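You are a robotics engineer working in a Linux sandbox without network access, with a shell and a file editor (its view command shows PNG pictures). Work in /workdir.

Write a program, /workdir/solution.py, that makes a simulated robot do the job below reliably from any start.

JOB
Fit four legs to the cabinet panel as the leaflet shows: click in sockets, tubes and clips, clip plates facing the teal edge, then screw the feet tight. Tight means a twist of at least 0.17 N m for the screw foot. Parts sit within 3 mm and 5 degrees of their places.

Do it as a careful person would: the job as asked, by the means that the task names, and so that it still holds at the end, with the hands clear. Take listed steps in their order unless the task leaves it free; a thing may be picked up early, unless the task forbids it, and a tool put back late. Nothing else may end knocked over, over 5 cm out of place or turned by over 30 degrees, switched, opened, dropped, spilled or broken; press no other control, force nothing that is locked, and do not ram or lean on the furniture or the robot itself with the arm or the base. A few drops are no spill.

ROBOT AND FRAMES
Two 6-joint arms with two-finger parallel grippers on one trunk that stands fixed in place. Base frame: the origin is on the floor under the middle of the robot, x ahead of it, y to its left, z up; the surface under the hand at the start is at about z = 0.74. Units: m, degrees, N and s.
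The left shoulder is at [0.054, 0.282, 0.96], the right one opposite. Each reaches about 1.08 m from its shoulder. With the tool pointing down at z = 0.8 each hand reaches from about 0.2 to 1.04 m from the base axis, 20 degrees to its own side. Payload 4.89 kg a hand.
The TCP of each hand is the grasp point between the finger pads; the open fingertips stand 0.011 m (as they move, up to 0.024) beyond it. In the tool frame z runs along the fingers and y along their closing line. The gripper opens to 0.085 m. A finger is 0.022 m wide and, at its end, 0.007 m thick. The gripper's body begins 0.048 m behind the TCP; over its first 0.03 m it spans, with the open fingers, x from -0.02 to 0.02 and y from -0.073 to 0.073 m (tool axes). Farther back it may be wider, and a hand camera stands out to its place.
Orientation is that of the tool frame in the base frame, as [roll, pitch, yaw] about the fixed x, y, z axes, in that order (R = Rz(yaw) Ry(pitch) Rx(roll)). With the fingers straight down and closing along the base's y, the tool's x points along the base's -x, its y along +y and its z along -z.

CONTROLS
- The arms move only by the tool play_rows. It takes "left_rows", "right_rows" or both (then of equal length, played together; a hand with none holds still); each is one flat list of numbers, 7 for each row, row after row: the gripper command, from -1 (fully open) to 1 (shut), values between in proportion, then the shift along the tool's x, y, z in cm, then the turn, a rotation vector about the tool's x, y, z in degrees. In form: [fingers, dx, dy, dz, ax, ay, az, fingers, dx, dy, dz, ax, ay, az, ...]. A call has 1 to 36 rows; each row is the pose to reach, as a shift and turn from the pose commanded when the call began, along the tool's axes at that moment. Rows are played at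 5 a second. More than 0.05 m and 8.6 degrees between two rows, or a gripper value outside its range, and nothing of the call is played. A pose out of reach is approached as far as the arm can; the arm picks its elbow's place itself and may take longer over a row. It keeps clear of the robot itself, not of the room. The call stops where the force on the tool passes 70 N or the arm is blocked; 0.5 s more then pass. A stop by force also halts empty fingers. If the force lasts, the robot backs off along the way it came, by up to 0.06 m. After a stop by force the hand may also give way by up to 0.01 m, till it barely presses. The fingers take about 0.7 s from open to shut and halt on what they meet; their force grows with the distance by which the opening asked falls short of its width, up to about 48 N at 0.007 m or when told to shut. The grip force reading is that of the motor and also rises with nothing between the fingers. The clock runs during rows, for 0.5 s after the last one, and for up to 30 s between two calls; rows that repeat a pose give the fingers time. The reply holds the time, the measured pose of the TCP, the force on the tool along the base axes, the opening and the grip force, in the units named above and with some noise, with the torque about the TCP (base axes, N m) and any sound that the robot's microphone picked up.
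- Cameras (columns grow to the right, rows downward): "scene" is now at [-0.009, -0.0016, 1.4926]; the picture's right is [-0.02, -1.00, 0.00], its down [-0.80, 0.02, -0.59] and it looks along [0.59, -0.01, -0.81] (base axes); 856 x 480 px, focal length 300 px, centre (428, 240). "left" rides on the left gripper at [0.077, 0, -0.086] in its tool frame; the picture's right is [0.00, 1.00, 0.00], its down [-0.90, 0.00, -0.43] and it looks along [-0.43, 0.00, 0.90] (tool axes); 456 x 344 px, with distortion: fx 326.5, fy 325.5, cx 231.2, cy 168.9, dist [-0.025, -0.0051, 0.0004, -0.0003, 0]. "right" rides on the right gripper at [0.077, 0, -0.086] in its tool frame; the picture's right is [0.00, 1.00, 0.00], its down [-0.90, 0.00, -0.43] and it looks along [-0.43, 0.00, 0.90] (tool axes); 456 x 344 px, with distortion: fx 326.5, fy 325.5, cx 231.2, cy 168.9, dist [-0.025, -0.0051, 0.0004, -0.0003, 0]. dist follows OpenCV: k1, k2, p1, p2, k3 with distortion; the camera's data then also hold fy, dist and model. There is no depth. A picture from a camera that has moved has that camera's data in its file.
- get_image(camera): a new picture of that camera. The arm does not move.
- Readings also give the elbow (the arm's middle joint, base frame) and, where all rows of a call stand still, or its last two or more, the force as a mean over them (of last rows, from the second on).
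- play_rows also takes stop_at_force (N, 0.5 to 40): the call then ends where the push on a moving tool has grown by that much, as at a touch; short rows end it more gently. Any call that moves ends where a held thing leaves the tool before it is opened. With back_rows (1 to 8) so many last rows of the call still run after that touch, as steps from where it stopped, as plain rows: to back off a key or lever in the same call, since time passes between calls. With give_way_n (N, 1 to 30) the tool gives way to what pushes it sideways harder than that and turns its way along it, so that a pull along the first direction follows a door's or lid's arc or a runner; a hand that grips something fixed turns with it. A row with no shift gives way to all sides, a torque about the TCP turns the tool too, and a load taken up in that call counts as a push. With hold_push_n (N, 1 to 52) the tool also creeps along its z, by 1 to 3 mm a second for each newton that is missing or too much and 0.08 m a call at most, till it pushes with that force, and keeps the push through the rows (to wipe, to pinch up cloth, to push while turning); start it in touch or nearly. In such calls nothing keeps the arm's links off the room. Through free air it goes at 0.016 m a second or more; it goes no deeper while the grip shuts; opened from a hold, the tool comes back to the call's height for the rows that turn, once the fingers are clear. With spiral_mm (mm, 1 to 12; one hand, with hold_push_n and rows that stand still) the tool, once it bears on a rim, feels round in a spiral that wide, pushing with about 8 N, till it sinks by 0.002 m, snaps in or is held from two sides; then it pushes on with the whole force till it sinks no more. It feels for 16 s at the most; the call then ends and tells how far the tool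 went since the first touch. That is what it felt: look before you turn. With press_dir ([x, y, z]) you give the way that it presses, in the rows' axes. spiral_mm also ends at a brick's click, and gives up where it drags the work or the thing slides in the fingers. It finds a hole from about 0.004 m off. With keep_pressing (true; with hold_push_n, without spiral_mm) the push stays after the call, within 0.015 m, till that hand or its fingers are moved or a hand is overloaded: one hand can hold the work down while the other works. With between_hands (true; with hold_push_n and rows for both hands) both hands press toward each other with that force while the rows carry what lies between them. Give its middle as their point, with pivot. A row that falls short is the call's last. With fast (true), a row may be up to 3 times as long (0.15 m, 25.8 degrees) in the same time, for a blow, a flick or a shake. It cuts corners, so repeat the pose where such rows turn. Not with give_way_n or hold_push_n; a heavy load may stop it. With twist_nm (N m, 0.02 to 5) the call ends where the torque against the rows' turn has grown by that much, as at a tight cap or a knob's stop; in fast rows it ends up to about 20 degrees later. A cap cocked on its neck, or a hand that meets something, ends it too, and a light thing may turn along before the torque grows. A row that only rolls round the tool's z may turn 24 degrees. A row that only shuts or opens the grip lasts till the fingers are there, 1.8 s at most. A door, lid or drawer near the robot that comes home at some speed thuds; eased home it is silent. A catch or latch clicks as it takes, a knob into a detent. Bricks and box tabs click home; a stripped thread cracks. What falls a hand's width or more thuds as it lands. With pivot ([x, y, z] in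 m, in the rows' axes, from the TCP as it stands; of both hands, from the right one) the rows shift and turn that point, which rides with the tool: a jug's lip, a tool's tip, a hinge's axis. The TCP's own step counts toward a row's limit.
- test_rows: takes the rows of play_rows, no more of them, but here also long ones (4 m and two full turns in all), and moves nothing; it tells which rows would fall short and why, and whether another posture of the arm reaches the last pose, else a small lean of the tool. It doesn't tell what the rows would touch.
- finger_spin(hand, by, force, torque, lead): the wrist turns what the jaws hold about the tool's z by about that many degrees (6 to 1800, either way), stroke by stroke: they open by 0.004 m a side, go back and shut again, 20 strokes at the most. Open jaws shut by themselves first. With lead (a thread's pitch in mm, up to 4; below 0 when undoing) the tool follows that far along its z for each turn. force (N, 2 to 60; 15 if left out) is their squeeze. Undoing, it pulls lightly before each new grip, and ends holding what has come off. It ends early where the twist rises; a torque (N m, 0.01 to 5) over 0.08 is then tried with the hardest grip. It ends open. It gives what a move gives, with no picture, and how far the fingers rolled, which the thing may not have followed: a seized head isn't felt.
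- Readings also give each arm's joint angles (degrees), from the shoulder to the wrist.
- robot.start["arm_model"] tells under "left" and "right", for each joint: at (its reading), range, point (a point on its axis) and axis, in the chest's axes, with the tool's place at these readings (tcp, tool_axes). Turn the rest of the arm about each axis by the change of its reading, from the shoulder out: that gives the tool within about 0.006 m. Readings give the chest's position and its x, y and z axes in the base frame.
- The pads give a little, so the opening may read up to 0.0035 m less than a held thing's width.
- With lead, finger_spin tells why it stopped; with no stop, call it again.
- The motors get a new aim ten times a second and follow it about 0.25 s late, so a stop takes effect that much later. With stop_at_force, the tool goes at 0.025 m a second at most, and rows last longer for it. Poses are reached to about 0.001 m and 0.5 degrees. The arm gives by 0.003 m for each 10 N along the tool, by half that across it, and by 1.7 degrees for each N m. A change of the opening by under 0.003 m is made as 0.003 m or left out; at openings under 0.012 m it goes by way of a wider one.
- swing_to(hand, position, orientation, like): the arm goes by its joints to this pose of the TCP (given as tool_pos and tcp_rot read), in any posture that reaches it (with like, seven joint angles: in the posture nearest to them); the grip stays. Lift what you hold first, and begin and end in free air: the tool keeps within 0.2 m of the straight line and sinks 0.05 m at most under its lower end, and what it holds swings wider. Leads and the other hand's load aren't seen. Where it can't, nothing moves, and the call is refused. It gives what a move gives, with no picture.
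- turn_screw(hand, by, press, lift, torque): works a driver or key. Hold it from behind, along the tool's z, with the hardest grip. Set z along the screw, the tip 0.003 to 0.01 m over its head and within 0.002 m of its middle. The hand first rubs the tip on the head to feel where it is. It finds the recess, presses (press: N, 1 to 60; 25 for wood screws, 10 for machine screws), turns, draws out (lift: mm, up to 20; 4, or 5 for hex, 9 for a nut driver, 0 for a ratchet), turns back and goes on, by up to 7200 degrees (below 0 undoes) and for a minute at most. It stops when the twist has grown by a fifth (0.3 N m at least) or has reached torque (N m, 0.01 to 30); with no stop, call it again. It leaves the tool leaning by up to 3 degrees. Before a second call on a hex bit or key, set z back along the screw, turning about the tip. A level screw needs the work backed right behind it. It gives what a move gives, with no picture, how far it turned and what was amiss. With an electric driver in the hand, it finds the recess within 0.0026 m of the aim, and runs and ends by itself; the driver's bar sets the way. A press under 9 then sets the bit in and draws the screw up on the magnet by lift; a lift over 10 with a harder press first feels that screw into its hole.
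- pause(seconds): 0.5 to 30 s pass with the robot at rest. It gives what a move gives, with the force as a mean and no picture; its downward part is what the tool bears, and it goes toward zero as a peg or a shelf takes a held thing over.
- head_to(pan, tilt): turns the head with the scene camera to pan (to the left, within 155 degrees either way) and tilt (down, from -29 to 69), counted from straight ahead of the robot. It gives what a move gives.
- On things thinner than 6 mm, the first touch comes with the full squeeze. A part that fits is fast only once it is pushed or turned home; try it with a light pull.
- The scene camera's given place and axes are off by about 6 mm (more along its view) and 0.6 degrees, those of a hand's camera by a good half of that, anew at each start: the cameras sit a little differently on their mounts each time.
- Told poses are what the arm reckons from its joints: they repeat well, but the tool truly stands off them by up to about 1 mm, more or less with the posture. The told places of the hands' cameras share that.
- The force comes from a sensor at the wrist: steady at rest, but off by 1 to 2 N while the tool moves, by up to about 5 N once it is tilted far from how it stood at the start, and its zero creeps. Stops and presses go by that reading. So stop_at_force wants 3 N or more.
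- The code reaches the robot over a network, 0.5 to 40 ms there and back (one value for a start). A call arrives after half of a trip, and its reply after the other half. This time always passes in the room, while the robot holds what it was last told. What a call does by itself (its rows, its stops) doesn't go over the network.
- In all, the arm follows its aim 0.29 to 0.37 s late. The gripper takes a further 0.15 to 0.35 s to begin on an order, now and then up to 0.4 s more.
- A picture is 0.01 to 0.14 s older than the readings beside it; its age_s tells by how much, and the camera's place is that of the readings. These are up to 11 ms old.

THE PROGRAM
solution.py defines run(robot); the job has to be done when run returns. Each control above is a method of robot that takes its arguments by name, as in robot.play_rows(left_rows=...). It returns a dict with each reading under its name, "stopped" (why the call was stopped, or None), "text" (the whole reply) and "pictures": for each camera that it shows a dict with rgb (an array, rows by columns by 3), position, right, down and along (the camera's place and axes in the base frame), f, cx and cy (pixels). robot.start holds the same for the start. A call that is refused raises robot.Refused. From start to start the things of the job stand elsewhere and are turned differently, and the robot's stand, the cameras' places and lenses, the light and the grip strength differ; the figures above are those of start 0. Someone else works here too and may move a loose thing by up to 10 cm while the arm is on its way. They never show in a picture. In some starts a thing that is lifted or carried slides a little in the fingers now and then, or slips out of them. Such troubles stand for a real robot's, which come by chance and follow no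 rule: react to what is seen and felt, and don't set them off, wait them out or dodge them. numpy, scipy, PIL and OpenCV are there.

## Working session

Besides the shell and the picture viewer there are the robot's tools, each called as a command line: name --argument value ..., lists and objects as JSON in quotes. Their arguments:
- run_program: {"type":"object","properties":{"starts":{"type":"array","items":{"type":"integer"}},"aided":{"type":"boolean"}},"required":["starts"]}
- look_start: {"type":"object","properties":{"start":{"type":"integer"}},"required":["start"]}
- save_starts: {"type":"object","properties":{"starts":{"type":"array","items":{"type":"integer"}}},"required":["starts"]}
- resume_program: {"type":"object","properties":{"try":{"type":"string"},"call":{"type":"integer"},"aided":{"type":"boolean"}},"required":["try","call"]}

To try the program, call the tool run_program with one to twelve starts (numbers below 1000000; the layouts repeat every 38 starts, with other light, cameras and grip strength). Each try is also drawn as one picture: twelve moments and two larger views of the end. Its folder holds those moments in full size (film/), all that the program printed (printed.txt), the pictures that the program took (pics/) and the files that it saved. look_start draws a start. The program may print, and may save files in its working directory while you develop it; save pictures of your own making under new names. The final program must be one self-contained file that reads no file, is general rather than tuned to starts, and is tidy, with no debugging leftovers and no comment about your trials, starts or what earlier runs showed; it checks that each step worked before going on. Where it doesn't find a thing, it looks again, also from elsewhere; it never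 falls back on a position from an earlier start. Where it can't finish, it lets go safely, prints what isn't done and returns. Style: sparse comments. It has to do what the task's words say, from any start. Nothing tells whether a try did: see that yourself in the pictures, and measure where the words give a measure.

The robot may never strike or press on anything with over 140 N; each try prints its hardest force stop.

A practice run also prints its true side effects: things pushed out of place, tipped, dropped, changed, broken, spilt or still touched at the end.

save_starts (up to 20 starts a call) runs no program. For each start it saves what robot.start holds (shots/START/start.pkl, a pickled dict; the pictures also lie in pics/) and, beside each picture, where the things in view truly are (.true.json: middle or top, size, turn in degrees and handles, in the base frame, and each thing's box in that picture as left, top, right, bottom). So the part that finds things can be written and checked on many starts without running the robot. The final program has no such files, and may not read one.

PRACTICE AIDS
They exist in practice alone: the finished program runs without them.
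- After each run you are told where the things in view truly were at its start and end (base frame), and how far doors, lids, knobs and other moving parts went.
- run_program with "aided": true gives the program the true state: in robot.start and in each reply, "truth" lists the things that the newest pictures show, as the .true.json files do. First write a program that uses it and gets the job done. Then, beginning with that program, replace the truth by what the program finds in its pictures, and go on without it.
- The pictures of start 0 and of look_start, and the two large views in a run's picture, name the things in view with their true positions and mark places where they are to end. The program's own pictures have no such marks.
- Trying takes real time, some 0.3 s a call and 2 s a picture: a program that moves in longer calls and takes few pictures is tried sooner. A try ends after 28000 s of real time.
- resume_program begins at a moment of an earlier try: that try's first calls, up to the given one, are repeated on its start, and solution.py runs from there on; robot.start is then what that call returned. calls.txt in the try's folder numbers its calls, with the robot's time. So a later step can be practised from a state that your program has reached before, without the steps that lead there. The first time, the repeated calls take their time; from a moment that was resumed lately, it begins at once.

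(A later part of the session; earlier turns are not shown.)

```bash
cd /workdir && cat src/i_job.py
```

```text
from h_grips import *  # DEV

PITCH = 0.003
TIGHT = 0.26
# How far a part's lower end sinks below the mouth before it counts as entered, and the openings on and beside its rim.
ENTERED = {SOCKET: 0.0035, TUBE: 0.009, CLIP: 0.012, FOOT: 0.007}
PRESSING = {SOCKET: (0.03, 0.054), TUBE: (0.02, 0.044), CLIP: (0.033, 0.053)}


class Job(Cell):
    """Fetches the parts and fits them."""

    def __init__(self, robot):
        super().__init__(robot)
        self.misses, self.doubts = [], []

    def fit(self, shape, leg):
        """Fits a part to a leg; whatever step fails, it goes on from what it then sees."""
        world, self.snapped, pressings = self.world, False, 0
        for _ in range(14):
            try:
                arm, seat = self.find_astray(shape, leg) or self.insert(self.bring(shape, leg), leg)
                self.astray = seat.p
                home = self.screw(arm, seat) if shape is FOOT else self.snapped or self.press(arm, seat)
                arm.back_off(0.06)
                pressings += 1
                if not home and pressings < 3:
                    raise Trouble(f"the {shape.name} doesn't go home")
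                if not home and not self.shown(self.overview(arm, 2), leg, shape):
                    raise Trouble(f"the {shape.name} isn't seen in its place")
                break
            except Missing:
                raise
            except Trouble as trouble:
                reason = trouble
                self.let_go()
        else:
            raise reason
        self.astray = None
        world.legs[leg].append(shape)
        if not home:
            self.doubts.append(f"the {shape.name} of leg {leg + 1} may not be home")
        with contextlib.suppress(Trouble):
            seen = self.shown(self.overview(arm, 2 if shape is CLIP else 1), leg, shape)
            if shape is CLIP and seen and twist_between(seen, world.seated(CLIP, leg)) > 4.5:
                self.doubts.append(f"the clip of leg {leg + 1} may not face the teal edge")

    def find_astray(self, shape, leg):
        """Looks for a part that got away; if it rests in its place, returns an arm for it and the part there."""
        at, self.astray = self.astray, None
        if at is None:
            return None
        self.last_seen, hole = at, self.world.hole(leg)
        if np.linalg.norm((at - hole)[:2]) < 0.08:
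            arm = self.arms_for(hole)[0]
            seat = self.shown(self.overview(arm, 2), leg, shape)
            if seat:
                return arm, seat
        self.inspect(np.array([*at[:2], TABLE + 0.02]), 0.34, 0.22)
        return None

    def bring(self, shape, leg):
        """Picks up a part of that shape; returns the arm that holds it in a grip fit for the leg."""
        world = self.world
        stock = [part for part in world.loose if part.shape is shape] or self.search(shape)
        in_the_way = lambda part: np.linalg.norm((part.p - world.panel[0])[:2]) < 0.19
        part = min(stock, key=lambda part: self.tries_at(part) + (part.score < SURE) + (part.axis[2] < 0.9) / 2 - 2 * in_the_way(part))
        views = self.inspect(part.p)
        found = [other for other in world.loose if other.shape is shape and np.linalg.norm(other.p - part.p) < 0.04]
        self.misses.append((part.p, None))
        if not views:
            world.loose = [other for other in world.loose if other is not part]
        if not views or not found:
            self.astray = part.p
            raise Trouble(f"the {shape.name} isn't seen where it lay")
        arm = self.pick(min(found, key=lambda other: np.linalg.norm(other.p - part.p)), views)
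        for _ in range(3):
            if fit_options(world, arm, leg):
                break
            arm = self.hand_over(arm)
        return arm

    def tries_at(self, part, R=None):
        near = [tried for p, tried in self.misses if np.linalg.norm(p - part.p) < 0.02]
        return sum(tried is None if R is None else tried is not None and np.linalg.norm(turn_of(tried.T @ R)) < 25 for tried in near)

    def pick(self, part, views):
        world = self.world
        options = pick_options(world, self.arms, part)[:300]
        options.sort(key=lambda way: way[0] + 1.5 * self.tries_at(part, tool_for(way[4], way[2].load)[1]))
        for cost, arm, grip, opening, part_turned in options[:25]:
            p, R = tool_for(part_turned, grip.load)
            arm.other.park()
            arm.width = opening
            if arm.go(p - STANDOFF * R[:, 2], R, arm.model.inverse([p, p + 0.06 * UP], [R, R])[0]):
                break
        else:
            dev.log('NO PICK', len(options))  # DEV
            raise Trouble(f"the {part.shape.name} can't be reached")
        dev.log('pick', arm.name, dev.show(part), 'cost', cost, 'lean', lean_of(grip.load), 'w', opening, 'tilt', angle_between(R[:, 2], -UP))  # DEV
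        view = arm.look()
        fresh = settle(part_turned, views + [view], world.ground)
        there = rate(refine(fresh, [view], (0.002,)), [view])
        dev.log('   fresh', dev.show(fresh), 'there', there.score)  # DEV
        if there.score < -0.25 or np.linalg.norm(fresh.p - part.p) > 0.006 or twist_between(fresh, part_turned) > 15:
            dev.shot('moved', [view], [fresh])  # DEV
            raise Trouble(f"the {part.shape.name} isn't where it lay")
        self.misses.append((part.p, R))
        if not self.close_on(arm, fresh, grip):
            arm.grip(opening)
            arm.back_off(STANDOFF)
            self.astray = part.p if arm.gap < 0.01 else None
            raise Trouble(f"the fingers don't get hold of the {part.shape.name}")
        world.loose.remove(part)
        arm.shift(0.02 * UP, step=0.007)
        arm.shift(0.06 * UP)
        return arm

    def close_on(self, arm, part, grip):
        """Goes in from the standoff and shuts the fingers; tells whether they hold the part as planned."""
        p, R = tool_for(part, grip.load)
        arm.gap = grip.width
        arm.line(p - 0.045 * R[:, 2], R)
        arm.line(p, R, step=0.005, stop_at_force=8)
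        if np.linalg.norm(arm.pose[0] - p) > 0.004:
            dev.log('   BLOCKED', arm.pose[0] - p)  # DEV
            return False
        arm.gap = arm.clasp(grip.width)
        dev.log('   gap', arm.gap, arm.reading('ft_force'))  # DEV
        if not -0.004 < arm.gap - grip.width < 0.003:
            return False
        arm.load = part.seen_from(*arm.pose)
        arm.load.p[1] = grip.load.p[1]
        return True

    def measure(self, arm, views):
        """Finds how the load sits between the fingers now; the first view is the hand's own."""
        old = arm.load  # DEV
        views = [views[0].halved(), *views[1:]]
        arm.load = gauge(arm.load, arm.gap, arm.pose, views)
        dev.measured(self, arm, views, old)  # DEV

    def hand_over(self, giver):
        """Passes the load to the other hand, in a grip that it can be fitted in; returns that arm."""
        taker = giver.other
        taker.park()
        for pose, grip, variant in itertools.islice(handover_options(self.world, giver), 0, 60, 3):
            if not giver.go(*pose):
                continue
            giver.load, first = variant, giver.look()
            self.measure(giver, [first])
            p, R = tool_for(giver.held, grip.load)
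            taker.width = grip.width + SPARE
            dev.log('handover', pose[0], 'z', pose[1][:, 2], R[:, 2], 'lean', lean_of(grip.load))  # DEV
            if taker.go(p - STANDOFF * R[:, 2], R, taker.model.inverse(p, R)[0]):
                break
        else:
            raise Trouble(f"the {giver.load.shape.name} can't be handed over")
        self.measure(giver, [giver.look(), taker.look()])
        if hands_gap(*tool_for(giver.load, grip.load), grip.width, giver.gap) < 0.001 or not self.close_on(taker, giver.held, grip):
            taker.grip(grip.width + SPARE)
            taker.back_off(STANDOFF)
            taker.park()
            return giver
        giver.release()
        giver.back_off(0.06)
        giver.park()
        return taker

    def aim_at(self, arm, leg):
        """Hovers by the leg and looks; returns the load as it will sit there."""
        world, shape = self.world, arm.load.shape
        arm.other.park()
        for _ in range(3):
            for seat in fit_options(world, arm, leg)[:12]:
                p, R = tool_for(seat, arm.load)
                if arm.go(*hover_pose(seat, arm.load), arm.model.inverse(p, R)[0]):
                    break
            else:
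                break
            view = arm.look()
            self.measure(arm, [view])
            view.cover([arm.held.placed(shape.hull)], 4)
            seen = self.sight([view], leg)
            dev.log('aim', arm.name, leg, None if seen is None else (seen - world.hole(leg))[:2] * 1e3)  # DEV
            if seen is None or np.linalg.norm(seen - world.hole(leg)) > 0.005:
                self.overview(arm)
            elif np.linalg.norm(turn_of(tool_for(seat, arm.load)[1].T @ R)) < 12:
                seat.p[:2] = seen[:2]
                return seat
        raise Trouble(f"the {shape.name} can't be brought to its place")

    def enter(self, arm, seat):
        """Lowers the load into its seat, feeling for it if need be; tells whether it went in."""
        shape = seat.shape
        p, R = tool_for(seat, arm.load)
        mouth = p + (MOUTH[shape] - seat.p[2] + shape.half) * UP
        entered = lambda: self.snapped or arm.pose[0][2] < mouth[2] - ENTERED[shape]
        arm.line(mouth + 0.02 * UP, R)
        arm.line(mouth + 0.005 * UP, R, step=0.008)
        met = arm.line(p - 0.0045 * UP, R, step=0.003, stop_at_force=4) or self.snapped
        dev.log('   touch', (arm.pose[0] - mouth) * 1e3, arm.reading('ft_force'), met)  # DEV
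        if not entered():
            arm.push(15 if shape is SOCKET else 8)
            dev.log('   nudge', (arm.pose[0] - mouth) * 1e3, arm.reading('ft_force'))  # DEV
        if not entered():
            arm.push(15 if shape is SOCKET else 10, spiral_mm=4)
            dev.log('   SPIRAL', (arm.pose[0] - mouth) * 1e3, arm.reading('ft_force'))  # DEV
        if met and entered():
            return True
        arm.line(np.array([*arm.aim[0][:2], mouth[2] + 0.03]), step=0.01)
        return False

    def insert(self, arm, leg):
        """Puts the load in its place, pushes it and lets go; returns the arm and the part there."""
        shape = arm.load.shape
        for _ in range(3):
            seat = self.aim_at(arm, leg)
            if self.enter(arm, seat):
                break
        else:
            raise Trouble(f"the {shape.name} doesn't go in")
        for force in (6,) if shape is FOOT else (24, 38) if lean_of(arm.load) < 8 and shape is not CLIP else (20,):
            if not self.snapped:
                arm.push(force, 12)
                dev.log('   push', force, (arm.held.p - seat.p) * 1e3, arm.reading('ft_force'), self.snapped)  # DEV
        seat.p[:2] = arm.held.p[:2]
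        arm.release()
        return arm, seat

    def stand_over(self, arm, at, width):
        """Brings the hand, pointing down and this far open, to a place on a leg."""
        p, R = arm.aim
        far = np.linalg.norm(p - at) > 0.07 or np.linalg.norm((p - at)[:2]) > 0.03
        if far or angle_between(R[:, 2], -UP) > 8:
            if not far:
                arm.back_off(0.05)
            arm.width = width
            for extra in (0, 30, -30, 60, -60, 90, -90, 135, -135, 180):
                down = yawed(np.degrees(np.arctan2(-R[1, 0], -R[0, 0])) + extra) @ DOWN
                if arm.go(at + 0.05 * UP, down, arm.model.inverse(at - 0.02 * UP, down)[0]):
                    break
            else:
                raise Trouble(f"the {arm.name} hand can't get over the leg")
        R = turn(np.degrees(np.cross(arm.aim[1][:, 2], -UP))) @ arm.aim[1]
        arm.width = max(width, arm.width)
        if arm.line(at, R, step=0.005, stop_at_force=12):
            raise Trouble(f"the {arm.name} hand met something over the leg")

    def press(self, arm, seat):
        """Pushes a part home with the fingertips on its rim; tells whether it clicked."""
        width, spread = PRESSING[seat.shape]
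        rim = seat.p + (seat.shape.half + tip_reach(width)) * UP
        self.stand_over(arm, rim + 0.016 * UP, spread)
        arm.grip(width)
        arm.line(rim - 0.006 * UP, step=0.003, stop_at_force=4)
        dev.log('   rim', (arm.pose[0] - rim) * 1e3, arm.reading('ft_force'), arm.reading('opening'))  # DEV
        for force in (30, 42, 52, 52):
            if not self.snapped and arm.pose[0][2] > rim[2] - 0.005:
                arm.push(force, 12)
                dev.log('   press', force, (arm.pose[0] - rim) * 1e3, arm.reading('ft_force'), self.snapped)  # DEV
        arm.shift(0.008 * UP)
        arm.grip(spread)
        return self.snapped

    def screw(self, arm, seat):
        """Turns a foot in stroke by stroke and tightens it; tells whether it is felt to be down."""
        home, sign = seat.p + 0.028 * UP, arm.model.sign
        self.stand_over(arm, home + 0.009 * UP, 0.066)
        for sweep in (165, 120, 80, 45):
            circuit = np.c_[np.tile(arm.joints[:5], (25, 1)), np.linspace(-sweep, sweep, 25)]
            points, radii = arm.body(circuit, 0.066)
            if (self.world.leaflet_distance(points) - radii).min() > 0.005:
                break
        gone, twist, stalls = 0.0, 0.0, 0
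        while twist < TIGHT - 0.04:
            if gone > 2200 or stalls > 2:
                raise Trouble("the foot doesn't get tight")
            arm.roll(-sweep - arm.joints[5] * sign)
            idle = arm.reading("wrist_torque")[2]
            arm.grip(0)
            if abs(arm.reading("opening") - 0.051) > 0.004:
                raise Trouble("the foot isn't between the fingers")
            before = arm.joints[5]
            stopped = twist > 0.07 or arm.roll(2 * sweep, PITCH * (gone < 1300), 10, twist_nm=0.1)
            twist = arm.reading("wrist_torque")[2] - idle
            dev.log('   stroke', abs(arm.joints[5] - before), idle, arm.reading('wrist_torque'), arm.reading('ft_force'), (arm.pose[0] - home) * 1e3)  # DEV
            if stopped:
                twist = self.tighten(arm, idle)
            gone, stalls = gone + max(abs(arm.joints[5] - before), 60), stalls + (twist > 0.07)
            arm.grip(0.066)
        top = seat.p + (FOOT.half + tip_reach(0.036)) * UP
        arm.line(top + 0.012 * UP, step=0.01)
        arm.grip(0.036)
        arm.line(top - 0.004 * UP, step=0.002, stop_at_force=4)
        dev.log('   proud', (arm.pose[0] - top) * 1e3)  # DEV
        return abs(arm.pose[0][2] - top[2]) < 0.003

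    def tighten(self, arm, idle):
        """Turns on in small steps as long as the twist grows, up to what is needed; returns the twist."""
        twists = [arm.reading("wrist_torque")[2] - idle]
        while twists[-1] < TIGHT and arm.joints[5] * arm.model.sign < 170 and (len(twists) < 6 or twists[-1] > twists[-5] + 0.03):
            arm.roll(3)
            twists.append(arm.reading("wrist_torque")[2] - idle)
        dev.log('     twists', np.round(twists, 2))  # DEV
        return twists[-1]

    def put_down(self, arm):
        """Sets the load down on a free spot."""
        world = self.world
        spots = world.panel[0] * [1, 1, 0] + grid(np.arange(-0.16, 0.2, 0.02), arm.side * np.arange(0.2, 0.5, 0.02), [0])
        spots[:, 2] = world.height(spots)
        rings = spots[:, None] + np.vstack([circle(0.02, 0, 6), circle(0.05, 0, 12)])
        level = np.ptp(world.height(rings), axis=1) < 0.001
        room = np.minimum(world.distance(spots + 0.07 * UP), world.distance(spots + 0.035 * UP) + 0.035) + 0.05 * level
        room -= 0.1 * np.maximum(0.42 - spots[:, 0], 0)
        for k, yaw in itertools.product(np.argsort(-room)[:40:4], (0, 90, -90)):
            R = yawed(yaw) @ DOWN
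            drop = -(arm.load.placed(arm.load.shape.hull) @ R[2]).min()
            p = spots[k] + max(drop, 0.024) * UP
            if arm.go(p + 0.06 * UP, R, arm.model.inverse(p, R)[0]):
                arm.line(p - 0.003 * UP, step=0.004, stop_at_force=4)
                break
        world.loose.append(arm.held)
        arm.release()
        arm.back_off(0.07)

    def let_go(self):
        for arm in self.arms:
            with contextlib.suppress(Trouble):
                if arm.pose[0][2] < TABLE + 0.16:
                    if not arm.load:
                        arm.grip(max(arm.width, float(arm.reading("opening")) + 0.008))
                    arm.shift(0.05 * UP, step=0.01, stop_at_force=15)
                if arm.load:
                    arm.other.park()
                    self.put_down(arm)


def run(robot):
    dev.wrap(robot)  # DEV
    if dev.RESUME[0]: return work(*dev.restore(robot))  # DEV
    job = Job(robot)
    steps = [(shape, leg) for shape in SHAPES for leg in range(2 if shape is CLIP else 4)]
    return work(job, steps)  # DEV
def work(job, steps):  # DEV
    robot = job.robot  # DEV
    try:
        if dev.RESUME[0]: job.explore = lambda: None  # DEV
        job.explore()
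        if dev.RESUME[0]: del job.explore  # DEV
        while steps:
            dev.log('STEP', steps[0][0].name, steps[0][1]); dev.checkpoint(job, steps)  # DEV
            job.fit(*steps[0])
            steps.pop(0)
    except (Trouble, robot.Refused) as trouble:
        print(f"Stopped: {trouble}.")
        print("Not done:", ", ".join(f"{shape.name} of leg {leg + 1}" for shape, leg in steps))
        job.let_go()
    for arm in job.arms:
        try:
            arm.park()
        except Trouble as trouble:
            print(trouble)
    for doubt in job.doubts:
        print(f"Not confirmed: {doubt}.")
    if not steps and not job.doubts:
        print("All four legs are fitted and their feet are tight.")
```

```bash
cd /workdir && cat src/g_cell.py src/e_world.py
```

```text
from f_arm import *  # DEV
import dev  # DEV

LIKELY, SURE, ALIKE = -0.02, 0.06, 0.64
# The tone to look for, its heights over the table, and the part's tone; a standing tube shows by its dark mouth.
SIGNS = [("yellow", (0.012, 0.024), "yellow"), ("dark", (0.018, 0.033), "dark"), ("blue", (0.018, 0.033), "blue"),
         ("dark", (0.074, 0.086), "blue")]


class Missing(Trouble):
    """A part is nowhere to be found."""


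class Cell:
    """The robot and what it knows of the table."""

    def __init__(self, robot):
        self.robot, self.state, self.world = robot, robot.start, World()
        self.snapped, self.astray, self.last_seen = False, None, None
        self.arms = left, right = Arm(self, "left"), Arm(self, "right")
        left.other, right.other = right, left

    def call(self, name, **arguments):
        try:
            self.state = getattr(self.robot, name)(**arguments)
        except self.robot.Refused as refusal:
            raise Trouble(f"a move was refused ({refusal})") from None
        self.snapped |= any(line.startswith("heard") and "snap" in line for line in self.state["text"].splitlines())
        dev.call(self, name, arguments)  # DEV
        return self.state

    def scene_views(self):
        yield View(self.robot.start["pictures"]["scene"])
        for arm in self.arms:
            arm.shift([0, 0, 0.12])
            arm.shift([-0.08, 0.22 * arm.side, 0])
        for pan, tilt in ((0, 55), (12, 48), (-12, 62)):
            self.call("head_to", pan=pan, tilt=tilt)
            yield View(self.robot.get_image(camera="scene")["pictures"]["scene"])

    def explore(self):
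        world = self.world
        for scene in self.scene_views():
            world.panel = find_panel(scene)
            if world.panel:
                p = world.panel[0]
                scene.neutral = panel_tint(scene, *world.panel)
                boards = [find_board([scene], p[0] + np.arange(-0.18, 0.18, 0.015),
                                     p[1] + arm.side * np.arange(0.24, 0.45, 0.015), np.arange(-15, 16, 5)) for arm in self.arms]
                leaflet = find_leaflet([scene], p[0] + np.arange(0.2, 0.5, 0.015), p[1] + np.arange(-0.2, 0.2, 0.02))
                if min(boards[0][2], boards[1][2]) > 0.3 and leaflet[2] > 0.5:
                    break
        else:
            raise Trouble("the panel, the boards or the leaflet can't be found")
        world.boards, world.leaflet = [board[:2] for board in boards], leaflet[:2]
        teal = 0.0
        for k, arm in enumerate(self.arms):
            arm.other.park()
            views = self.calibrate(arm)
            p, yaw = world.panel
            teal += tealness(views, p, yaw) - tealness(views, p, yaw + 180)
            self.survey(arm, k)
        if abs(teal) < 0.8:
            raise Trouble("the teal edge can't be told")
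        world.panel = world.panel[0], world.panel[1] + (0 if teal > 0 else 180)

    def calibrate(self, arm):
        """Finds how the hand's camera really sits, from the panel's holes."""
        views, (p, yaw) = [], self.world.panel
        for count, (bearing, lean, distance) in enumerate([(0, 22, 0.3), (-80, 22, 0.3), (80, 22, 0.3), (0, -10, 0.34),
                                                           (-40, 10, 0.38), (40, 10, 0.38), (120, 20, 0.36)]):
            bearing *= arm.side
            ray = np.tan(np.radians(lean)) * heading(bearing) - UP
            view = arm.look_at(p + 0.01 * heading(bearing), distance, ray, [bearing])
            views += [view] if view else []
            found = calibrate(views, p, yaw) if count >= 3 and len(views) >= 3 else None
            if found:
                arm.fix, self.world.panel = found[0], found[1:]
                arm.neutral = float(np.median([panel_tint(view, *found[1:]) for view in views]))
                dev.log('fix', arm.name, arm.fix * [1e3, 1e3, 1e3, 1, 1, 1], len(views), self.world.panel)  # DEV
                return views
        raise Trouble(f"the {arm.name} camera doesn't find the panel's holes")

    def survey(self, arm, k):
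        p, yaw = self.world.boards[k]
        views = []
        for eye, target in (((0.05, -0.15), (0.04, -0.08)), ((0.17, 0), (0.11, 0)), ((0.05, 0.17), (0.04, 0.1)),
                            ((-0.15, 0), (-0.05, 0))):
            eye, target = (p + [x, y * arm.side, z] for (x, y), z in ((eye, 0.4), (target, 0.02)))
            view = arm.look_at(target, np.linalg.norm(target - eye), target - eye, [0])
            views += [view] if view else []
        if len(views) >= 2:
            near = np.arange(-0.03, 0.031, 0.01)
            self.world.boards[k] = find_board(views, p[0] + near, p[1] + near, [yaw])[:2]
            self.take_stock(views, self.world.boards[k][0] + [0.02, 0, 0], 0.3)

    def take_stock(self, views, middle, span):
        """Brings the list of loose parts near middle up to date."""
        world = self.world
        dev.stock(self, views, middle, span)  # DEV
        in_view = lambda p, margin: sum(view.shows(view.project(p), margin) for view in views) >= 2
        for old in [part for part in world.loose if np.abs(part.p - middle)[:2].max() < span and in_view(part.p, 25)]:
            world.loose.remove(old)
            part = settle(old, views, world.ground)
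            if part.score < SURE or np.linalg.norm((old.p - middle)[:2]) < 0.02:
                part = max([part] + identify(old.shape.tone, views, old.p, world), key=lambda rival: rival.score)
            self.admit(part)
        for view in views:
            view.cover([world.leaflet_points()])
        xs, ys = middle[:2, None] + np.arange(-span, span, 0.004)
        for sign, levels, tone in SIGNS:
            for spot in spots_of(sign, levels, views, xs, ys, world.loose + world.fitted):
                column = spot + np.outer([-0.01, 0.005, 0.03, 0.06], UP)
                taken = any(part.distance(column).min() < 0.008 for part in world.loose + world.fitted)
                taken |= any(np.linalg.norm((world.hole(leg) - spot)[:2]) < 0.015 for leg in range(4))
                if in_view(spot, 15) and not taken:
                    for part in identify(tone, views, spot, world)[:1]:
                        dev.tried.append((sign, tone, spot, part))  # DEV
                        self.admit(part)
        dev.stocked(self, views, middle, span)  # DEV

    def admit(self, part):
        """Lists a part that is borne out, unless a better one takes up its room."""
        world = self.world
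        core = part.placed(0.6 * part.shape.hull)
        clash = [other for other in world.loose + world.fitted
                 if np.linalg.norm(other.p - part.p) < 0.025 or other.distance(core).min() < -0.001]
        if part.score > LIKELY and all(other in world.loose and other.score < part.score for other in clash):
            world.loose = [other for other in world.loose if other not in clash] + [part]

    def arms_for(self, spot):
        return sorted(self.arms, key=lambda arm: arm.side * (self.world.panel[0][1] - spot[1]))

    def inspect(self, spot, distance=0.235, span=0.12):
        """Views of a spot, with the list of parts brought up to date there; more than two if a part there is in doubt."""
        views = []
        for arm in self.arms_for(spot):
            arm.other.park()
            while len(views) < 4:
                view = arm.look_at(spot, distance, apart=views) or arm.look_at(spot, distance + 0.09, apart=views)
                if not view:
                    break
                views.append(view)
                if len(views) > 1:
                    self.take_stock(views, spot, span)
                    scores = [part.score for part in self.world.loose if np.linalg.norm(part.p - spot) < 0.03]
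                    if min(scores, default=SURE if len(views) > 2 or span > 0.12 else 0) >= SURE:
                        return views
            if len(views) > 1:
                return views
        return []

    def search(self, shape):
        """Looks over the table, first where a part went missing, till parts of that shape turn up."""
        world = self.world
        x, y, _ = world.panel[0]
        for shift, distance in ((0, 0.36), (0.11, 0.3)):
            spots = list(grid([max(x - 0.19, 0.29), x + 0.02, x + 0.22], y + np.arange(shift - 0.66, 0.67, 0.22), [TABLE + 0.02]))
            spots.sort(key=lambda spot: abs(abs(spot[1] - y) - 0.33) + (spot[0] - x) * 0.5)
            if self.last_seen is not None:
                spots.insert(0, np.array([*self.last_seen[:2], TABLE + 0.02]))
                spots.sort(key=lambda spot: np.linalg.norm((spot - self.last_seen)[:2]))
            for spot in spots:
                if world.leaflet_distance(spot) > 0:
                    dev.log('search', shape.name, spot)  # DEV
                    self.inspect(spot, distance, 0.22)
                    found = [part for part in world.loose if part.shape is shape]
                    if found:
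                        self.last_seen = None
                        return found
        raise Missing(f"no {shape.name} is to be found")

    def sight(self, views, leg):
        """Where a leg or its bare hole is seen, or None."""
        world = self.world
        if not world.legs[leg]:
            found = [at for view in views for at in find_holes(view) if np.linalg.norm(at - world.hole(leg)) < 0.02]
            return np.mean(found, 0) if found else None
        seen = track(world.stack(leg, world.legs[leg]), views)
        dev.sighted(self, views, leg, seen)  # DEV
        return np.array([*seen.p[:2], PANEL_TOP]) if seen.score > ALIKE else None

    def shown(self, views, leg, shape):
        """A part as it is seen in its place on a leg, home or not; or None."""
        world = self.world
        seat, below = world.seated(shape, leg), [other for other in world.legs[leg] if other is not shape]
        if shape is CLIP:
            bare = float(mean_tone(views, "yellow", seat.placed(circle(0.0176, CLIP.half, 24)))[0].mean() < -0.6)
            guesses = [world.stack(leg, below + [shape], yaw=yaw) for yaw in range(-180, 180, 12)]
        else:
            bare = track(world.stack(leg, below), views).score if below else 0
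            guesses = [world.stack(leg, below + [shape], rise) for rise in (0, 0.0045, 0.009)]
        best = max((track(guess, views, 0.005) for guess in guesses), key=lambda guess: guess.score)
        dev.log('   shown', shape.name, leg, best.score, 'bare', bare, (best.p - seat.p)[:2] * 1e3, 'yaw', turn_of(best.R @ seat.R.T)[2])  # DEV
        return Part(shape, [*best.p[:2], seat.p[2]], best.R) if best.score > max(ALIKE, bare) else None

    def overview(self, arm, least=1):
        """Brings the panel's pose up to date from at least so many views of it, and returns these."""
        world, views = self.world, []
        arm.other.park()
        near = 0.39 if any(TUBE in shapes for shapes in world.legs) else 0.33
        for distance in near + np.array([0, 0.03, 0.07, 0]):
            p, yaw = world.panel
            view = arm.look_at(p + 0.03 * UP, distance, yaws=[yaw + 90, yaw - 90], apart=views[-1:], high=0.15)
            if not view:
                continue
            views.append(view)
            dev.save('over', self, views)  # DEV
            legs = self.locate_panel(views)
            if not legs and len(views) > 1:
                p, yaw, score = match_panel(views, *world.panel)
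                world.panel = (p, yaw) if score > 0.5 else world.panel
                legs = self.locate_panel(views)
            if legs and len(views) >= (least if len(legs) == 4 else 2):
                return views
        raise Trouble("the panel's legs aren't seen")

    def locate_panel(self, views):
        """Sets the panel's pose by the legs that are seen, if three or more agree, and returns these."""
        world = self.world
        seen = {leg: self.sight(views, leg) for leg in range(4)}
        legs = [leg for leg in seen if seen[leg] is not None]
        for some in [legs, *itertools.combinations(legs, 3)] if len(legs) >= 3 else ():
            places = np.array([seen[leg] for leg in some])
            p, yaw = fit_flat(HOLES[list(some)], places)
            misses = np.linalg.norm(p + HOLES[list(some)] @ yawed(yaw).T - places, axis=1)
            dev.log('legs', some, misses * 1e3, (p - world.panel[0]) * 1e3, wrap(yaw - world.panel[1]))  # DEV
            if misses.max() < 0.0025:
                world.panel = p, world.panel[1] + wrap(yaw - world.panel[1])
                return list(some)
        return []
from d_parts import *  # DEV

PANEL = ((-0.15, -0.1245, -0.018), (0.15, 0.1175, 0))
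SEAT = {SOCKET: TABLE + 0.025, TUBE: TABLE + 0.061, CLIP: TABLE + 0.066, FOOT: TABLE + 0.098}
MOUTH = {SOCKET: PANEL_TOP, TUBE: TABLE + 0.044, CLIP: TABLE + 0.099, FOOT: TABLE + 0.099}


class Stack(Shape):
    """The parts of a leg as one shape about the tube's middle; the last one stands proud by rise."""

    def __init__(self, shapes, rise):
        self.top = [shape for shape in shapes if shape is not CLIP][-1]
        self.members = [(shape, SEAT[shape] - SEAT[TUBE] + rise * (shape is shapes[-1])) for shape in shapes]
        self.members.sort(key=lambda member: member[0] is not self.top)
        self.points = np.vstack([shape.points + z * UP for shape, z in self.members])
        self.tangents = np.vstack([shape.tangents for shape, _ in self.members])
        self.walls = [wall + [0, z] for shape, z in self.members for wall in shape.walls]
        self.tone, self.marked, self.size = "mixed", self.top.marked, 0.05
        self.name = '+'.join(s.name for s in shapes)  # DEV

    def distance(self, points):
        return np.min([shape.distance(points - z * UP) for shape, z in self.members], 0)


class World:
    """What stands where. The panel's frame has the teal edge, and with it legs 0 and 1, on its -y."""

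    def __init__(self):
        self.panel = self.leaflet = None
        self.boards, self.loose, self.legs = [], [], [[] for _ in HOLES]

    def hole(self, leg):
        return self.panel[0] + yawed(self.panel[1]) @ HOLES[leg]

    def seated(self, shape, leg):
        return Part(shape, [*self.hole(leg)[:2], SEAT[shape]], yawed(self.panel[1] - 90))

    def stack(self, leg, shapes, rise=0.0, yaw=0.0):
        return Part(Stack(shapes, rise), [*self.hole(leg)[:2], SEAT[TUBE]], yawed(self.panel[1] - 90 + yaw), floor=PANEL_TOP)

    @property
    def fitted(self):
        return [self.seated(shape, leg) for leg, shapes in enumerate(self.legs) for shape in shapes]

    def boxes(self, points):
        """For each box of the furniture: the points from its middle, its half size and its top."""
        for (p, yaw), boxes in [(self.panel, [PANEL])] + [(board, BOARD) for board in self.boards]:
            local = (points - p) @ yawed(yaw)
            for low, high in np.array(boxes):
                yield local - (low + high) / 2, (high - low) / 2, p[2] + high[2]

    def ground(self, points):
        return np.min([points[..., 2] - TABLE] + [box_distance(at, half) for at, half, _ in self.boxes(points)], 0)

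    def height(self, points):
        return np.max([np.where((np.abs(at) < half)[..., :2].all(-1), top, TABLE) for at, half, top in self.boxes(points)], 0)

    def leaflet_distance(self, points):
        x, y, z = np.moveaxis((points - self.leaflet[0]) @ yawed(self.leaflet[1]), -1, 0)
        slope = np.maximum((np.abs(x) - 0.096) * 0.94 + z * 0.342, z - 0.265)
        return np.hypot(np.maximum(slope, 0), np.maximum(np.abs(y) - 0.21, 0)) - 0.012

    def leaflet_points(self):
        x, y, z = grid([-1, 1], np.linspace(-0.21, 0.21, 15), np.linspace(0.03, 0.265, 10)).T
        return self.leaflet[0] + np.stack([x * (0.096 - 0.364 * z), y, z], 1) @ yawed(self.leaflet[1]).T

    def distance(self, points, skip=()):
        d = np.minimum(self.leaflet_distance(points), points[..., 2] - TABLE - 0.13)
        walls = np.minimum(AHEAD - points[..., 0], ASIDE - np.abs(points[..., 1]))
        low = points[..., 2] < TABLE + 0.21
        points = points[low]
        e = np.minimum(self.ground(points), self.leaflet_distance(points))
        for part in self.loose + self.fitted:
            if part not in skip:
                near = np.linalg.norm(points - part.p, axis=1) - part.shape.size < e
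                e[near] = np.minimum(e[near], part.distance(points[near]))
        d[low] = e
        return np.minimum(d, walls)
```

```bash
cd /workdir && cat src/h_grips.py src/b_shapes.py
```

```text
from g_cell import *  # DEV

SPARE = 0.014
STANDOFF = 0.07
PLATE = 0.011
LENS = np.array([0.077, 0, -0.086])
# Where on its axis a part is gripped, how far the fingertips go past that and the width there (mm),
# and the range of angles between the fingers and the way the part goes in.
STATIONS = {SOCKET: [(30, 10, 40, 0, 15), (31, 7.5, 40, 30, 90), (13.7, 8, 56, 60, 180)],
            TUBE: [(60, 16, 30, 0, 30), (62, 8, 30, 45, 135), (47, 8, 30, 75, 105), (14, 8, 30, 45, 180)],
            CLIP: [(9, 6.5, 39, 0, 90)],
            FOOT: [(35, 8, 51, 0, 135), (9, 7, 18.6, 75, 180)]}


def tool_for(part, load):
    """The tool's pose at which its load lies on the part."""
    R = part.R @ load.R.T
    return part.p - R @ load.p, R


def variants(part, step=15):
    """The part in all the attitudes that look the same."""
    if part.shape is CLIP:
        frames = [part.R, part.R @ turn([180, 0, 0])]
    else:
        frames = [frame_of(part.axis) @ yawed(a) for a in range(0, 360, step)]
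    return [Part(part.shape, part.p, R, part.score) for R in frames]


def lean_of(load):
    return angle_between(-load.axis, UP)


class Grip:
    """A way to hold a shape; it is final if the part can be fitted in it. A clip is best held by its plate and ring."""

    def __init__(self, shape, station, beyond, width, lean, spin):
        R, flat = turn([0, 180 - lean, 0]) @ yawed(spin), abs(spin) == 90
        self.width, self.final, self.shallow = width + PLATE * flat, abs(lean) <= 30, 3 * (beyond < 0.005)
        self.load = Part(shape, (tip_reach(self.width) - beyond) * UP - R @ [PLATE / 2 * flat, 0, station - shape.half], R)
        rolls = 0.7 + (spin % 90 > 0) / 4 if shape is CLIP and not flat else 0
        self.cost = self.shallow + (lean / 30) ** 2 + rolls if self.final else None

    def price(self):
        if self.cost is None:
            room = max((gap for gap, _, _ in meetings(self.load, self.width, 30)), default=0)
            self.cost = 2.5 + self.shallow + max(0, 0.012 - room) / 0.003 + max(0, lean_of(self.load) - 120) / 20
            self.cost += 0 if room > 0.002 else np.inf
        return self.cost


@functools.cache
def grips(shape):
    found = [Grip(shape, station / 1000, beyond / 1000, width / 1000, lean, spin)
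             for station, deep, width, low, high in STATIONS[shape] for beyond in (deep, 3.5)
             for lean in range(-165, 181, 15) if low <= abs(lean) <= high
             for spin in ((90, -90, 0, 15, -15, 180, 165, -165) if shape is CLIP else (0,))]
    return [grip for grip in found if grip.load.distance(hand_points(grip.width)).min() > -0.001]


def gauge(load, gap, pose, views):
    """How a load sits between the fingers by the views; it may have slid or turned there."""
    (p, R), pivot = pose, 0.013 * UP
    flat = np.sign(load.R[1, 0]) * (load.shape is CLIP and gap > 0.045)
    y, slack = R[:, 1], 0.06 if gap > 0.046 and not flat else 0.02
    pad = p + R @ pivot - flat * PLATE / 2 * y

    def fit(guess, sure):
        expected = guess.carried(p, R)

        def hold(part):
            centre = part.p + part.axis * ((pad - part.p) @ part.axis)
            rows = np.vstack([np.r_[y, np.cross(centre - part.p, y)] / 0.0003, np.r_[0, 0, 0, np.cross(part.axis, y)] / slack,
                              np.eye(6) / np.repeat([0.002, 0.03], 3) * sure])
            return rows, np.r_[(pad - centre) @ y / 0.0003, -part.axis @ y / slack, (expected.p - part.p) / 0.002 * sure,
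                               np.radians(turn_of(expected.R @ part.R.T)) / 0.03 * sure]

        return likeness(refine(expected, views, (0.003, 0.002, 0.001, 0.0007), hold), views).seen_from(p, R)

    def merit(part):
        moved = np.linalg.norm((pivot - part.p) @ part.R - (pivot - tied.p) @ tied.R)
        return part.score - 3 * moved - 0.001 * twist_between(part, tied) - 0.05 * (part is not tied)

    tied = fit(load, 1)
    guesses = [load.carried(pivot + [x, 0, z] - turn([0, a, 0]) @ pivot, turn([0, a, 0]))
               for a in (0, 7, -7, 15, -15, 26, -26, 40, -40)
               for x, z in ((0, 0), (0, -0.004), (0, 0.006), (0, 0.012), (0.006, 0), (-0.006, 0), (0.012, 0), (-0.012, 0))]
    best = max([tied] + [fit(guess, 0.2) for guess in guesses], key=merit)
    if flat:
        x, z = np.array([0, flat, 0]), unit(best.axis * [1, 0, 1])
        best.R = np.stack([x, np.cross(z, x), z], 1)
    elif load.shape is CLIP:
        spun = [fit(Part(CLIP, best.p, best.R @ yawed(a)), 1) for a in np.arange(-14, 15, 2)]
        best = max(spun, key=lambda part: part.score - 0.002 * twist_between(part, best))
    return best


def hands_gap(p, R, width, other_width):
    """The least gap between a hand that comes in to this pose of the other's frame, and the other as it leaves."""
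    points = p + hand_points(width + SPARE) @ R.T
    coming = np.vstack([points - back * R[:, 2] for back in (0, 0.025)])
    going = np.vstack([points + back * UP for back in (0, 0.025)])
    return min(hand_distance(coming, other_width).min(), hand_distance(going, other_width + SPARE).min())


def meetings(load, width, step=15, leans=1):
    """How the other hand can take a load over: the gap between the hands, its grip, and the load turned to suit."""
    return [(hands_gap(*tool_for(variant, grip.load), grip.width, width), grip, variant)
            for grip in grips(load.shape) if grip.final and lean_of(grip.load) < leans and grip.cost < 1.01
            for variant in variants(load, step)]


def reach(arm, poses):
    """Joint angles at the first of several arrays of poses, and a cost for how awkward all of them are."""
    q, margins = zip(*(arm.model.inverse(p, R) for p, R in poses))
    margin = np.min(margins, 0)
    margin[np.ptp([angles[:, 5] for angles in q], axis=0) > 90] = 0
    return q[0], np.where(margin > 2, np.maximum(12 - margin, 0) / 8 + np.abs(q[0] - arm.joints).max(1) / 250, np.inf)


def hand_room(world, p, R, width, skip=()):
    return world.distance(p[:, None] + hand_points(width) @ R.transpose(0, 2, 1), skip).min(1)


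def pick_options(world, arms, part):
    """Ways to pick a part up, the best first: cost, arm, grip, opening, and the part turned to suit."""
    options = []
    for grip in grips(part.shape):
        ways = [(variant, *tool_for(variant, grip.load)) for variant in variants(part)]
        ways = [way for way in ways if way[2][2, 2] < -0.62]
        if not ways or grip.price() == np.inf:
            continue
        turned, p, R = zip(*ways)
        p, R = np.array(p), np.array(R)
        z = R[:, :, 2]
        cost = grip.price() + (np.degrees(np.arccos(np.minimum(-z[:, 2], 1))) / 28) ** 2
        shut = hand_room(world, p, R, grip.width, (part,))
        awkward = [reach(arm, [(p - STANDOFF * z, R), (p, R), (p + 0.06 * UP, R)])[1] for arm in arms]
        for spare, extra in ((SPARE, 0), (0.008, 0.5)):
            room = np.min([shut] + [hand_room(world, p - back * z, R, grip.width + spare, (part,)) for back in (0, 0.015, 0.035)], 0)
            tight = np.maximum(0.007 - room, 0) / 0.003 + np.maximum(0.0015 - room, 0) / 0.0005
            for arm, more in zip(arms, awkward):
                abroad = 0.5 * (arm.side * (part.p[1] - world.panel[0][1]) < 0) + 10 * max(-arm.side * part.p[1] - 0.15, 0)
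                options += [(total, arm, grip, grip.width + spare, variant) for total, variant, gap
                            in zip(cost + tight + more + extra + abroad, turned, room) if total < np.inf and gap > -0.004]
    return sorted(options, key=lambda option: option[0])


def handover_options(world, giver):
    """Ways to hand the giver's load over, the best first: the giver's pose, the taker's grip, and the turned load."""
    taker, options = giver.other, []
    found = meetings(giver.load, giver.gap)
    if max(gap for gap, _, _ in found) < 0.006 or lean_of(giver.load) > 115:
        found = meetings(giver.load, giver.gap, leans=31)
    opposed = lambda grip, variant: max(0, angle_between(tool_for(variant, grip.load)[1][:, 2], UP) - 120) / 10
    found.sort(key=lambda way: way[1].cost + opposed(*way[1:]) - min(way[0], 0.015) / 0.003)
    stances = np.array([yawed(a) @ turn([b, 0, 0]) @ turn([0, c, 0])
                        for a in (0, 25, -25, 50, -50) for b in (0, 22, -22) for c in range(0, 360, 30)])
    level = max([TABLE + 0.13] + [part.p[2] + 0.12 for part in world.fitted])
    places = grid([0.38, 0.46, 0.54], [0], [level, level + 0.06, level + 0.14])
    for gap, grip, variant in [way for way in found if way[0] > 0.002][:16]:
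        p, R = tool_for(variant, grip.load)
        y = -giver.side * unit(UP - R[:, 2] + 1e-3 * across(UP)[0])
        z = unit(np.cross(y, np.cross(-UP - R[:, 2] + 1e-3, y)))
        Rg = np.tile(stances @ np.stack([np.cross(y, z), y, z]), (len(places), 1, 1))
        at = np.repeat(places, len(stances), 0)
        pg = at - Rg @ variant.p
        pt, Rt = pg + Rg @ p, Rg @ R
        qg, cost = reach(giver, [(pg, Rg), (pg - 0.06 * Rg[:, :, 2], Rg)])
        qt, more = reach(taker, [(pt, Rt), (pt - STANDOFF * Rt[:, :, 2], Rt)])
        cost += more + grip.cost + max(0, 0.015 - gap) / 0.003 + 6 * (at[:, 2] - level)
        cost += np.maximum(Rg[:, 2, 2] + 0.7, 0) + np.maximum(Rt[:, 2, 2] + 0.7, 0)
        options += [(cost[k], qg[k], qt[k], (pg[k], Rg[k]), grip, variant) for k in np.argsort(cost)[:60] if cost[k] < np.inf]
    for _, qg, qt, pose, grip, variant in sorted(options, key=lambda option: option[0]):
        if giver.clearance(qg, giver.gap + SPARE, giver.load)[0] > 0.025 and taker.clearance(qt, grip.width + SPARE)[0] > 0.025:
            links = taker.body(qt, grip.width)[0][0, -len(GIRTH):]
            if (giver.distance(links, qg, giver.gap) - GIRTH).min() > 0.03:
                yield pose, grip, variant


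def hover_pose(seat, load):
    """Over the seat and back far enough for the hand's camera to see the seat past the load."""
    p, R = tool_for(seat, load)
    mouth = np.array([*seat.p[:2], MOUTH[seat.shape]])
    for back in (0.04, 0.05, 0.06, 0.07):
        at = p + (mouth[2] + 0.03 - seat.p[2] + seat.shape.half) * UP - back * unit(R[:, 0] * [1, 1, 0])
        if load.distance(np.linspace(LENS, (mouth - at) @ R, 40)).min() > 0.015:
            break
    return at, R


def fit_options(world, arm, leg):
    """Attitudes in which the arm's load can be fitted, the best first, each as the part in its seat."""
    load = arm.load
    seats = [seat for seat in variants(world.seated(load.shape, leg)) if tool_for(seat, load)[1][2, 2] < -0.77]
    if not seats:
        return []
    (p, R), hover = ([np.array(x) for x in zip(*(pose(seat, load) for seat in seats))] for pose in (tool_for, hover_pose))
    _, cost = reach(arm, [hover, (p, R), (p - 0.05 * R[:, :, 2], R)])
    room = np.minimum(hand_room(world, p, R, arm.gap + SPARE), hand_room(world, p, R, arm.gap))
    cost += 20 * np.maximum(0.04 - hand_room(world, *hover, arm.gap), 0) + R[:, 2, 0]
    return [seats[k] for k in np.argsort(cost) if cost[k] < np.inf and room[k] > 0]
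from a_base import *  # DEV

INNER, OUTLINE, MARK = range(3)


def box_distance(points, half):
    d = np.abs(points) - half
    return np.linalg.norm(np.maximum(d, 0), axis=-1) + np.minimum(d.max(-1), 0)


def corners(low, high):
    return np.array([[x, y, z] for x in (low[0], high[0]) for y in (low[1], high[1]) for z in (low[2], high[2])])


def grid(xs, ys, zs):
    return np.stack(np.meshgrid(xs, ys, zs, indexing="ij"), -1).reshape(-1, 3)


def circle(radius, height, count):
    a = np.arange(count) * 2 * np.pi / count
    return np.stack([radius * np.cos(a), radius * np.sin(a), np.full(count, float(height))], 1)


class Shape:
    """A part turned about its z (up when fitted), in mm from its lower end; the first ring is its telltale mark."""

    def __init__(self, name, tone, outline, rings, walls, lumps, blocks=()):
        self.name, self.tone, self.top = name, tone, self
        outline = np.array(outline, float)
        self.half, self.radius = outline[:, 1].max() / 2000, outline[:, 0].max() / 1000
        place = lambda rows: [np.reshape(row, (-1, 2)) / 1000 - [0, self.half] for row in rows]
        self.walls = place(walls)
        self.blocks = [(np.array(low) / 1000, np.array(high) / 1000) for low, high in blocks]
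        solid = np.zeros((400, 800), np.uint8)
        for sign in (1, -1):
            cv2.fillPoly(solid, [np.round(outline * [4 * sign, 4] + [400, 40]).astype(np.int32)], 1)
        field = ndimage.distance_transform_edt(1 - solid) - ndimage.distance_transform_edt(solid)
        self.field = (field[:, 400:] / 4000).astype(np.float32)
        points, tangents = [], []
        for r, z in place([rings])[0]:
            points.append(circle(r, z, int(r * 2000)))
            tangents.append(unit(np.cross(UP, points[-1])))
        self.marked = len(points[0])
        self.lumps = [np.vstack([circle(r, z, 20) for r, z in lump]) for lump in place(lumps)]
        if outline[:, 0].min() > 0:
            rims = np.stack([circle(r, z, 12) for r, z in place([outline])[0]], 1)
            self.lumps = [np.vstack([rims[k - 1], rims[k]]) for k in range(12)]
        for low, high in self.blocks:
            self.lumps.append(corners(low, high))
            for a, b in itertools.combinations(self.lumps[-1], 2):
                if np.count_nonzero(a != b) == 1:
                    n = int(np.linalg.norm(b - a) / 0.003) + 1
                    points.append(a + (np.arange(n)[:, None] + 0.5) / n * (b - a))
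                    tangents.append(np.tile(unit(b - a), (n, 1)))
        self.points, self.tangents = np.vstack(points), np.vstack(tangents)
        self.hull = np.vstack(self.lumps)
        self.cuts = np.cumsum([len(lump) for lump in self.lumps])[:-1]
        self.size = np.linalg.norm(self.hull, axis=1).max()

    def distance(self, points):
        col = np.hypot(points[..., 0], points[..., 1]) * 4000
        row = (points[..., 2] + self.half) * 4000 + 40
        c, r = np.minimum(col, 399), np.clip(row, 0, 399)
        d = self.field[(r + 0.5).astype(int), (c + 0.5).astype(int)] + np.hypot(col - c, row - r) / 4000
        for low, high in self.blocks:
            d = np.minimum(d, box_distance(points - (low + high) / 2, (high - low) / 2))
        return d

    def edges(self, eye, stride=1):
        """Edge points seen from eye, their sideways directions, and their kinds."""
        points, tangents = [self.points], [self.tangents]
        far, bearing = max(np.hypot(eye[0], eye[1]), 1e-6), np.arctan2(eye[1], eye[0])
        for (r0, z0), (r1, z1) in self.walls:
            cos = (r0 + (r1 - r0) * (eye[2] - z0) / (z1 - z0)) / far
            n = int((z1 - z0) / 0.002) + 1
            for a in bearing + np.arccos(cos) * np.array([1, -1]) if abs(cos) < 0.97 else ():
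                low, high = (np.array([r * np.cos(a), r * np.sin(a), z]) for r, z in ((r0, z0), (r1, z1)))
                points.append(low + (np.arange(n)[:, None] + 0.5) / n * (high - low))
                tangents.append(np.tile(unit(high - low), (n, 1)))
        points, tangents = np.vstack(points)[::stride], np.vstack(tangents)[::stride]
        ray = unit(eye - points)
        side = np.cross(ray, tangents)
        steps = np.geomspace(0.0012, 2 * self.size, 22)[:, None, None]
        seen = (self.distance(points + steps * ray).min(0) > -0.0005) & (np.linalg.norm(side, axis=1) > 0.3)
        points, ray, side = points[seen], ray[seen], unit(side[seen])
        steps = np.r_[-steps[::2], np.zeros((1, 1, 1)), steps[::2]]
        free = [self.distance(points + s * 0.0012 * side + steps * ray).min(0) > 0 for s in (1, -1)]
        kind = np.where(free[0] != free[1], OUTLINE, np.where(np.flatnonzero(seen) * stride < self.marked, MARK, INNER))
        inward = np.where(kind == MARK, (side * points)[:, :2].sum(1) < 0, free[1])
        return points, np.where(inward[:, None], -side, side), kind


SOCKET = Shape("socket", "dark",
               outline=[(0, 0), (5.8, 0), (7, 1.5), (7, 11.8), (28, 11.8), (28, 15.7), (20.6, 15.7), (19.8, 38),
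                        (17.5, 38), (15.2, 35.5), (15.2, 18), (0, 18)],
               rings=[(17.5, 38), (5.8, 0.4), (28, 11.8), (28, 15.7), (20.7, 15.8), (19.8, 38), (15.2, 35.5), (15.1, 18)],
               walls=[[(7, 1.5), (7, 11.8)], [(28, 11.8), (28, 15.7)], [(20.1, 30), (19.8, 38)]],
               lumps=[[(7, 0), (7, 12)], [(28, 12), (28, 15.5)], [(23, 15.5), (19.8, 38)]])
TUBE = Shape("tube", "blue",
             outline=[(0, 14), (10.5, 14), (10.5, 0), (13.8, 0), (15, 1.5), (15, 31), (17.8, 31), (17.8, 34), (15, 34),
                      (15, 75), (14, 76), (12, 76), (12, 62), (0, 62)],
             rings=[(12, 76), (10.5, 0), (14.4, 0.5), (17.8, 31), (17.8, 34), (14.2, 75.8)],
             walls=[[(15, 2), (15, 30)], [(17.8, 31), (17.8, 34)], [(15, 35), (15, 75)]],
             lumps=[[(15, 0), (15, 76)], [(18, 31), (18, 34)]])
FOOT = Shape("foot", "dark",
             outline=[(0, 0), (7.7, 0), (9.3, 1.5), (9.3, 22.5), (15.3, 22.5), (15.3, 27.5), (22, 27.5), (25.5, 30.2),
                      (25.5, 40.5), (23.7, 42), (20, 42), (18, 40.5), (0, 40.5)],
             rings=[(19.3, 40.8), (7.7, 0.3), (15.3, 22.5), (25.5, 30.2), (25.5, 40.5), (23.7, 42)],
             walls=[[(9.3, 1.5), (9.3, 22.5)], [(15.3, 22.5), (15.3, 26.5)], [(25.5, 30.2), (25.5, 40.5)]],
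             lumps=[[(9, 0), (9, 23)], [(15, 23), (15, 28)], [(22, 27.5), (25.5, 30.2)], [(25.5, 30.2), (25.5, 42)]])
CLIP = Shape("clip", "yellow",
             outline=[(15.7, 0), (19.5, 0), (19.5, 18), (15.7, 18)],
             rings=[(15.7, 18), (19.5, 0), (19.5, 18), (15.7, 0)],
             walls=[[(19.5, 0), (19.5, 18)]],
             lumps=[],
             blocks=[((18, -6, -7), (27.5, 6, 7)), ((27.5, -17.5, -9), (30.5, 17.5, 9))])
SHAPES = SOCKET, TUBE, CLIP, FOOT


class Part:
    """A shape at a pose; below the level floor it is hidden in its seat."""

    def __init__(self, shape, p, R, score=0.0, floor=-np.inf):
        self.shape, self.p, self.R, self.score, self.floor = shape, np.array(p, float), R, score, floor

    @property
    def axis(self):
        return self.R[:, 2]

    def placed(self, points):
        return self.p + points @ self.R.T

    def distance(self, points):
        return self.shape.distance((points - self.p) @ self.R)

    def carried(self, p, R):
        return Part(self.shape, p + R @ self.p, R @ self.R, self.score)

    def seen_from(self, p, R):
        return self.carried(-R.T @ p, R.T)


def frame_of(axis):
    return np.stack([*across(unit(axis)), unit(axis)], 1)


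def hand_lumps(opening):
    """Convex pieces of the fingers and their links, in the tool's frame."""
    h, t = opening / 2, tip_reach(opening)
    link = [(h + 0.001, t - 0.040), (h + 0.014, t - 0.040), (h + 0.032, t - 0.048), (0.069, -0.076), (0.069, -0.09),
            (0.007, -0.08)]
    lumps = [corners(*box) for box in hand_boxes(opening)[:2]]
    lumps.append(np.array([[x, y, z] for x in (-0.0195, 0.0195) for y, z in link]))
    return lumps + [lump * [1, -1, 1] for lump in lumps]


def hand_boxes(opening):
    """Boxes round one finger, the body and the camera; the other half of the hand mirrors them in y."""
    h, t = opening / 2, tip_reach(opening)
    return np.array([[(-0.011, h, t - 0.038), (0.011, h + 0.0075, t)],
                     [(-0.008, h + 0.007, t - 0.042), (0.008, h + 0.0135, t - 0.006)],
                     [(-0.0195, h, t - 0.055), (0.0195, min(h + 0.034, 0.073), t - 0.040)],
                     [(-0.0195, 0, t - 0.075), (0.0195, min(h + 0.047, 0.073), t - 0.055)],
                     [(-0.0195, 0, -0.098), (0.0195, 0.072, t - 0.075)],
                     [(-0.055, 0, -0.12), (0.0375, 0.022, -0.08)],
                     [(0.0375, 0, -0.125), (0.099, 0.017, -0.079)]])


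@functools.lru_cache(64)
def hand_points(opening):
    points = []
    for k, (low, high) in enumerate(hand_boxes(opening)):
        counts = np.ceil((high - low) / (0.008 if k < 2 else 0.018)).astype(int) + 1
        inside = grid(*map(np.linspace, low, high, counts))
        points.append(inside[(np.isclose(inside, high) | np.isclose(inside, low) & (low != 0)).any(1)])
    points = np.vstack(points)
    return np.vstack([points, points * [1, -1, 1]])


def hand_distance(points, opening):
    points = np.where([False, True, False], np.abs(points), points)
    return np.min([box_distance(points - (low + high) / 2, (high - low) / 2) for low, high in hand_boxes(opening)], 0)
```

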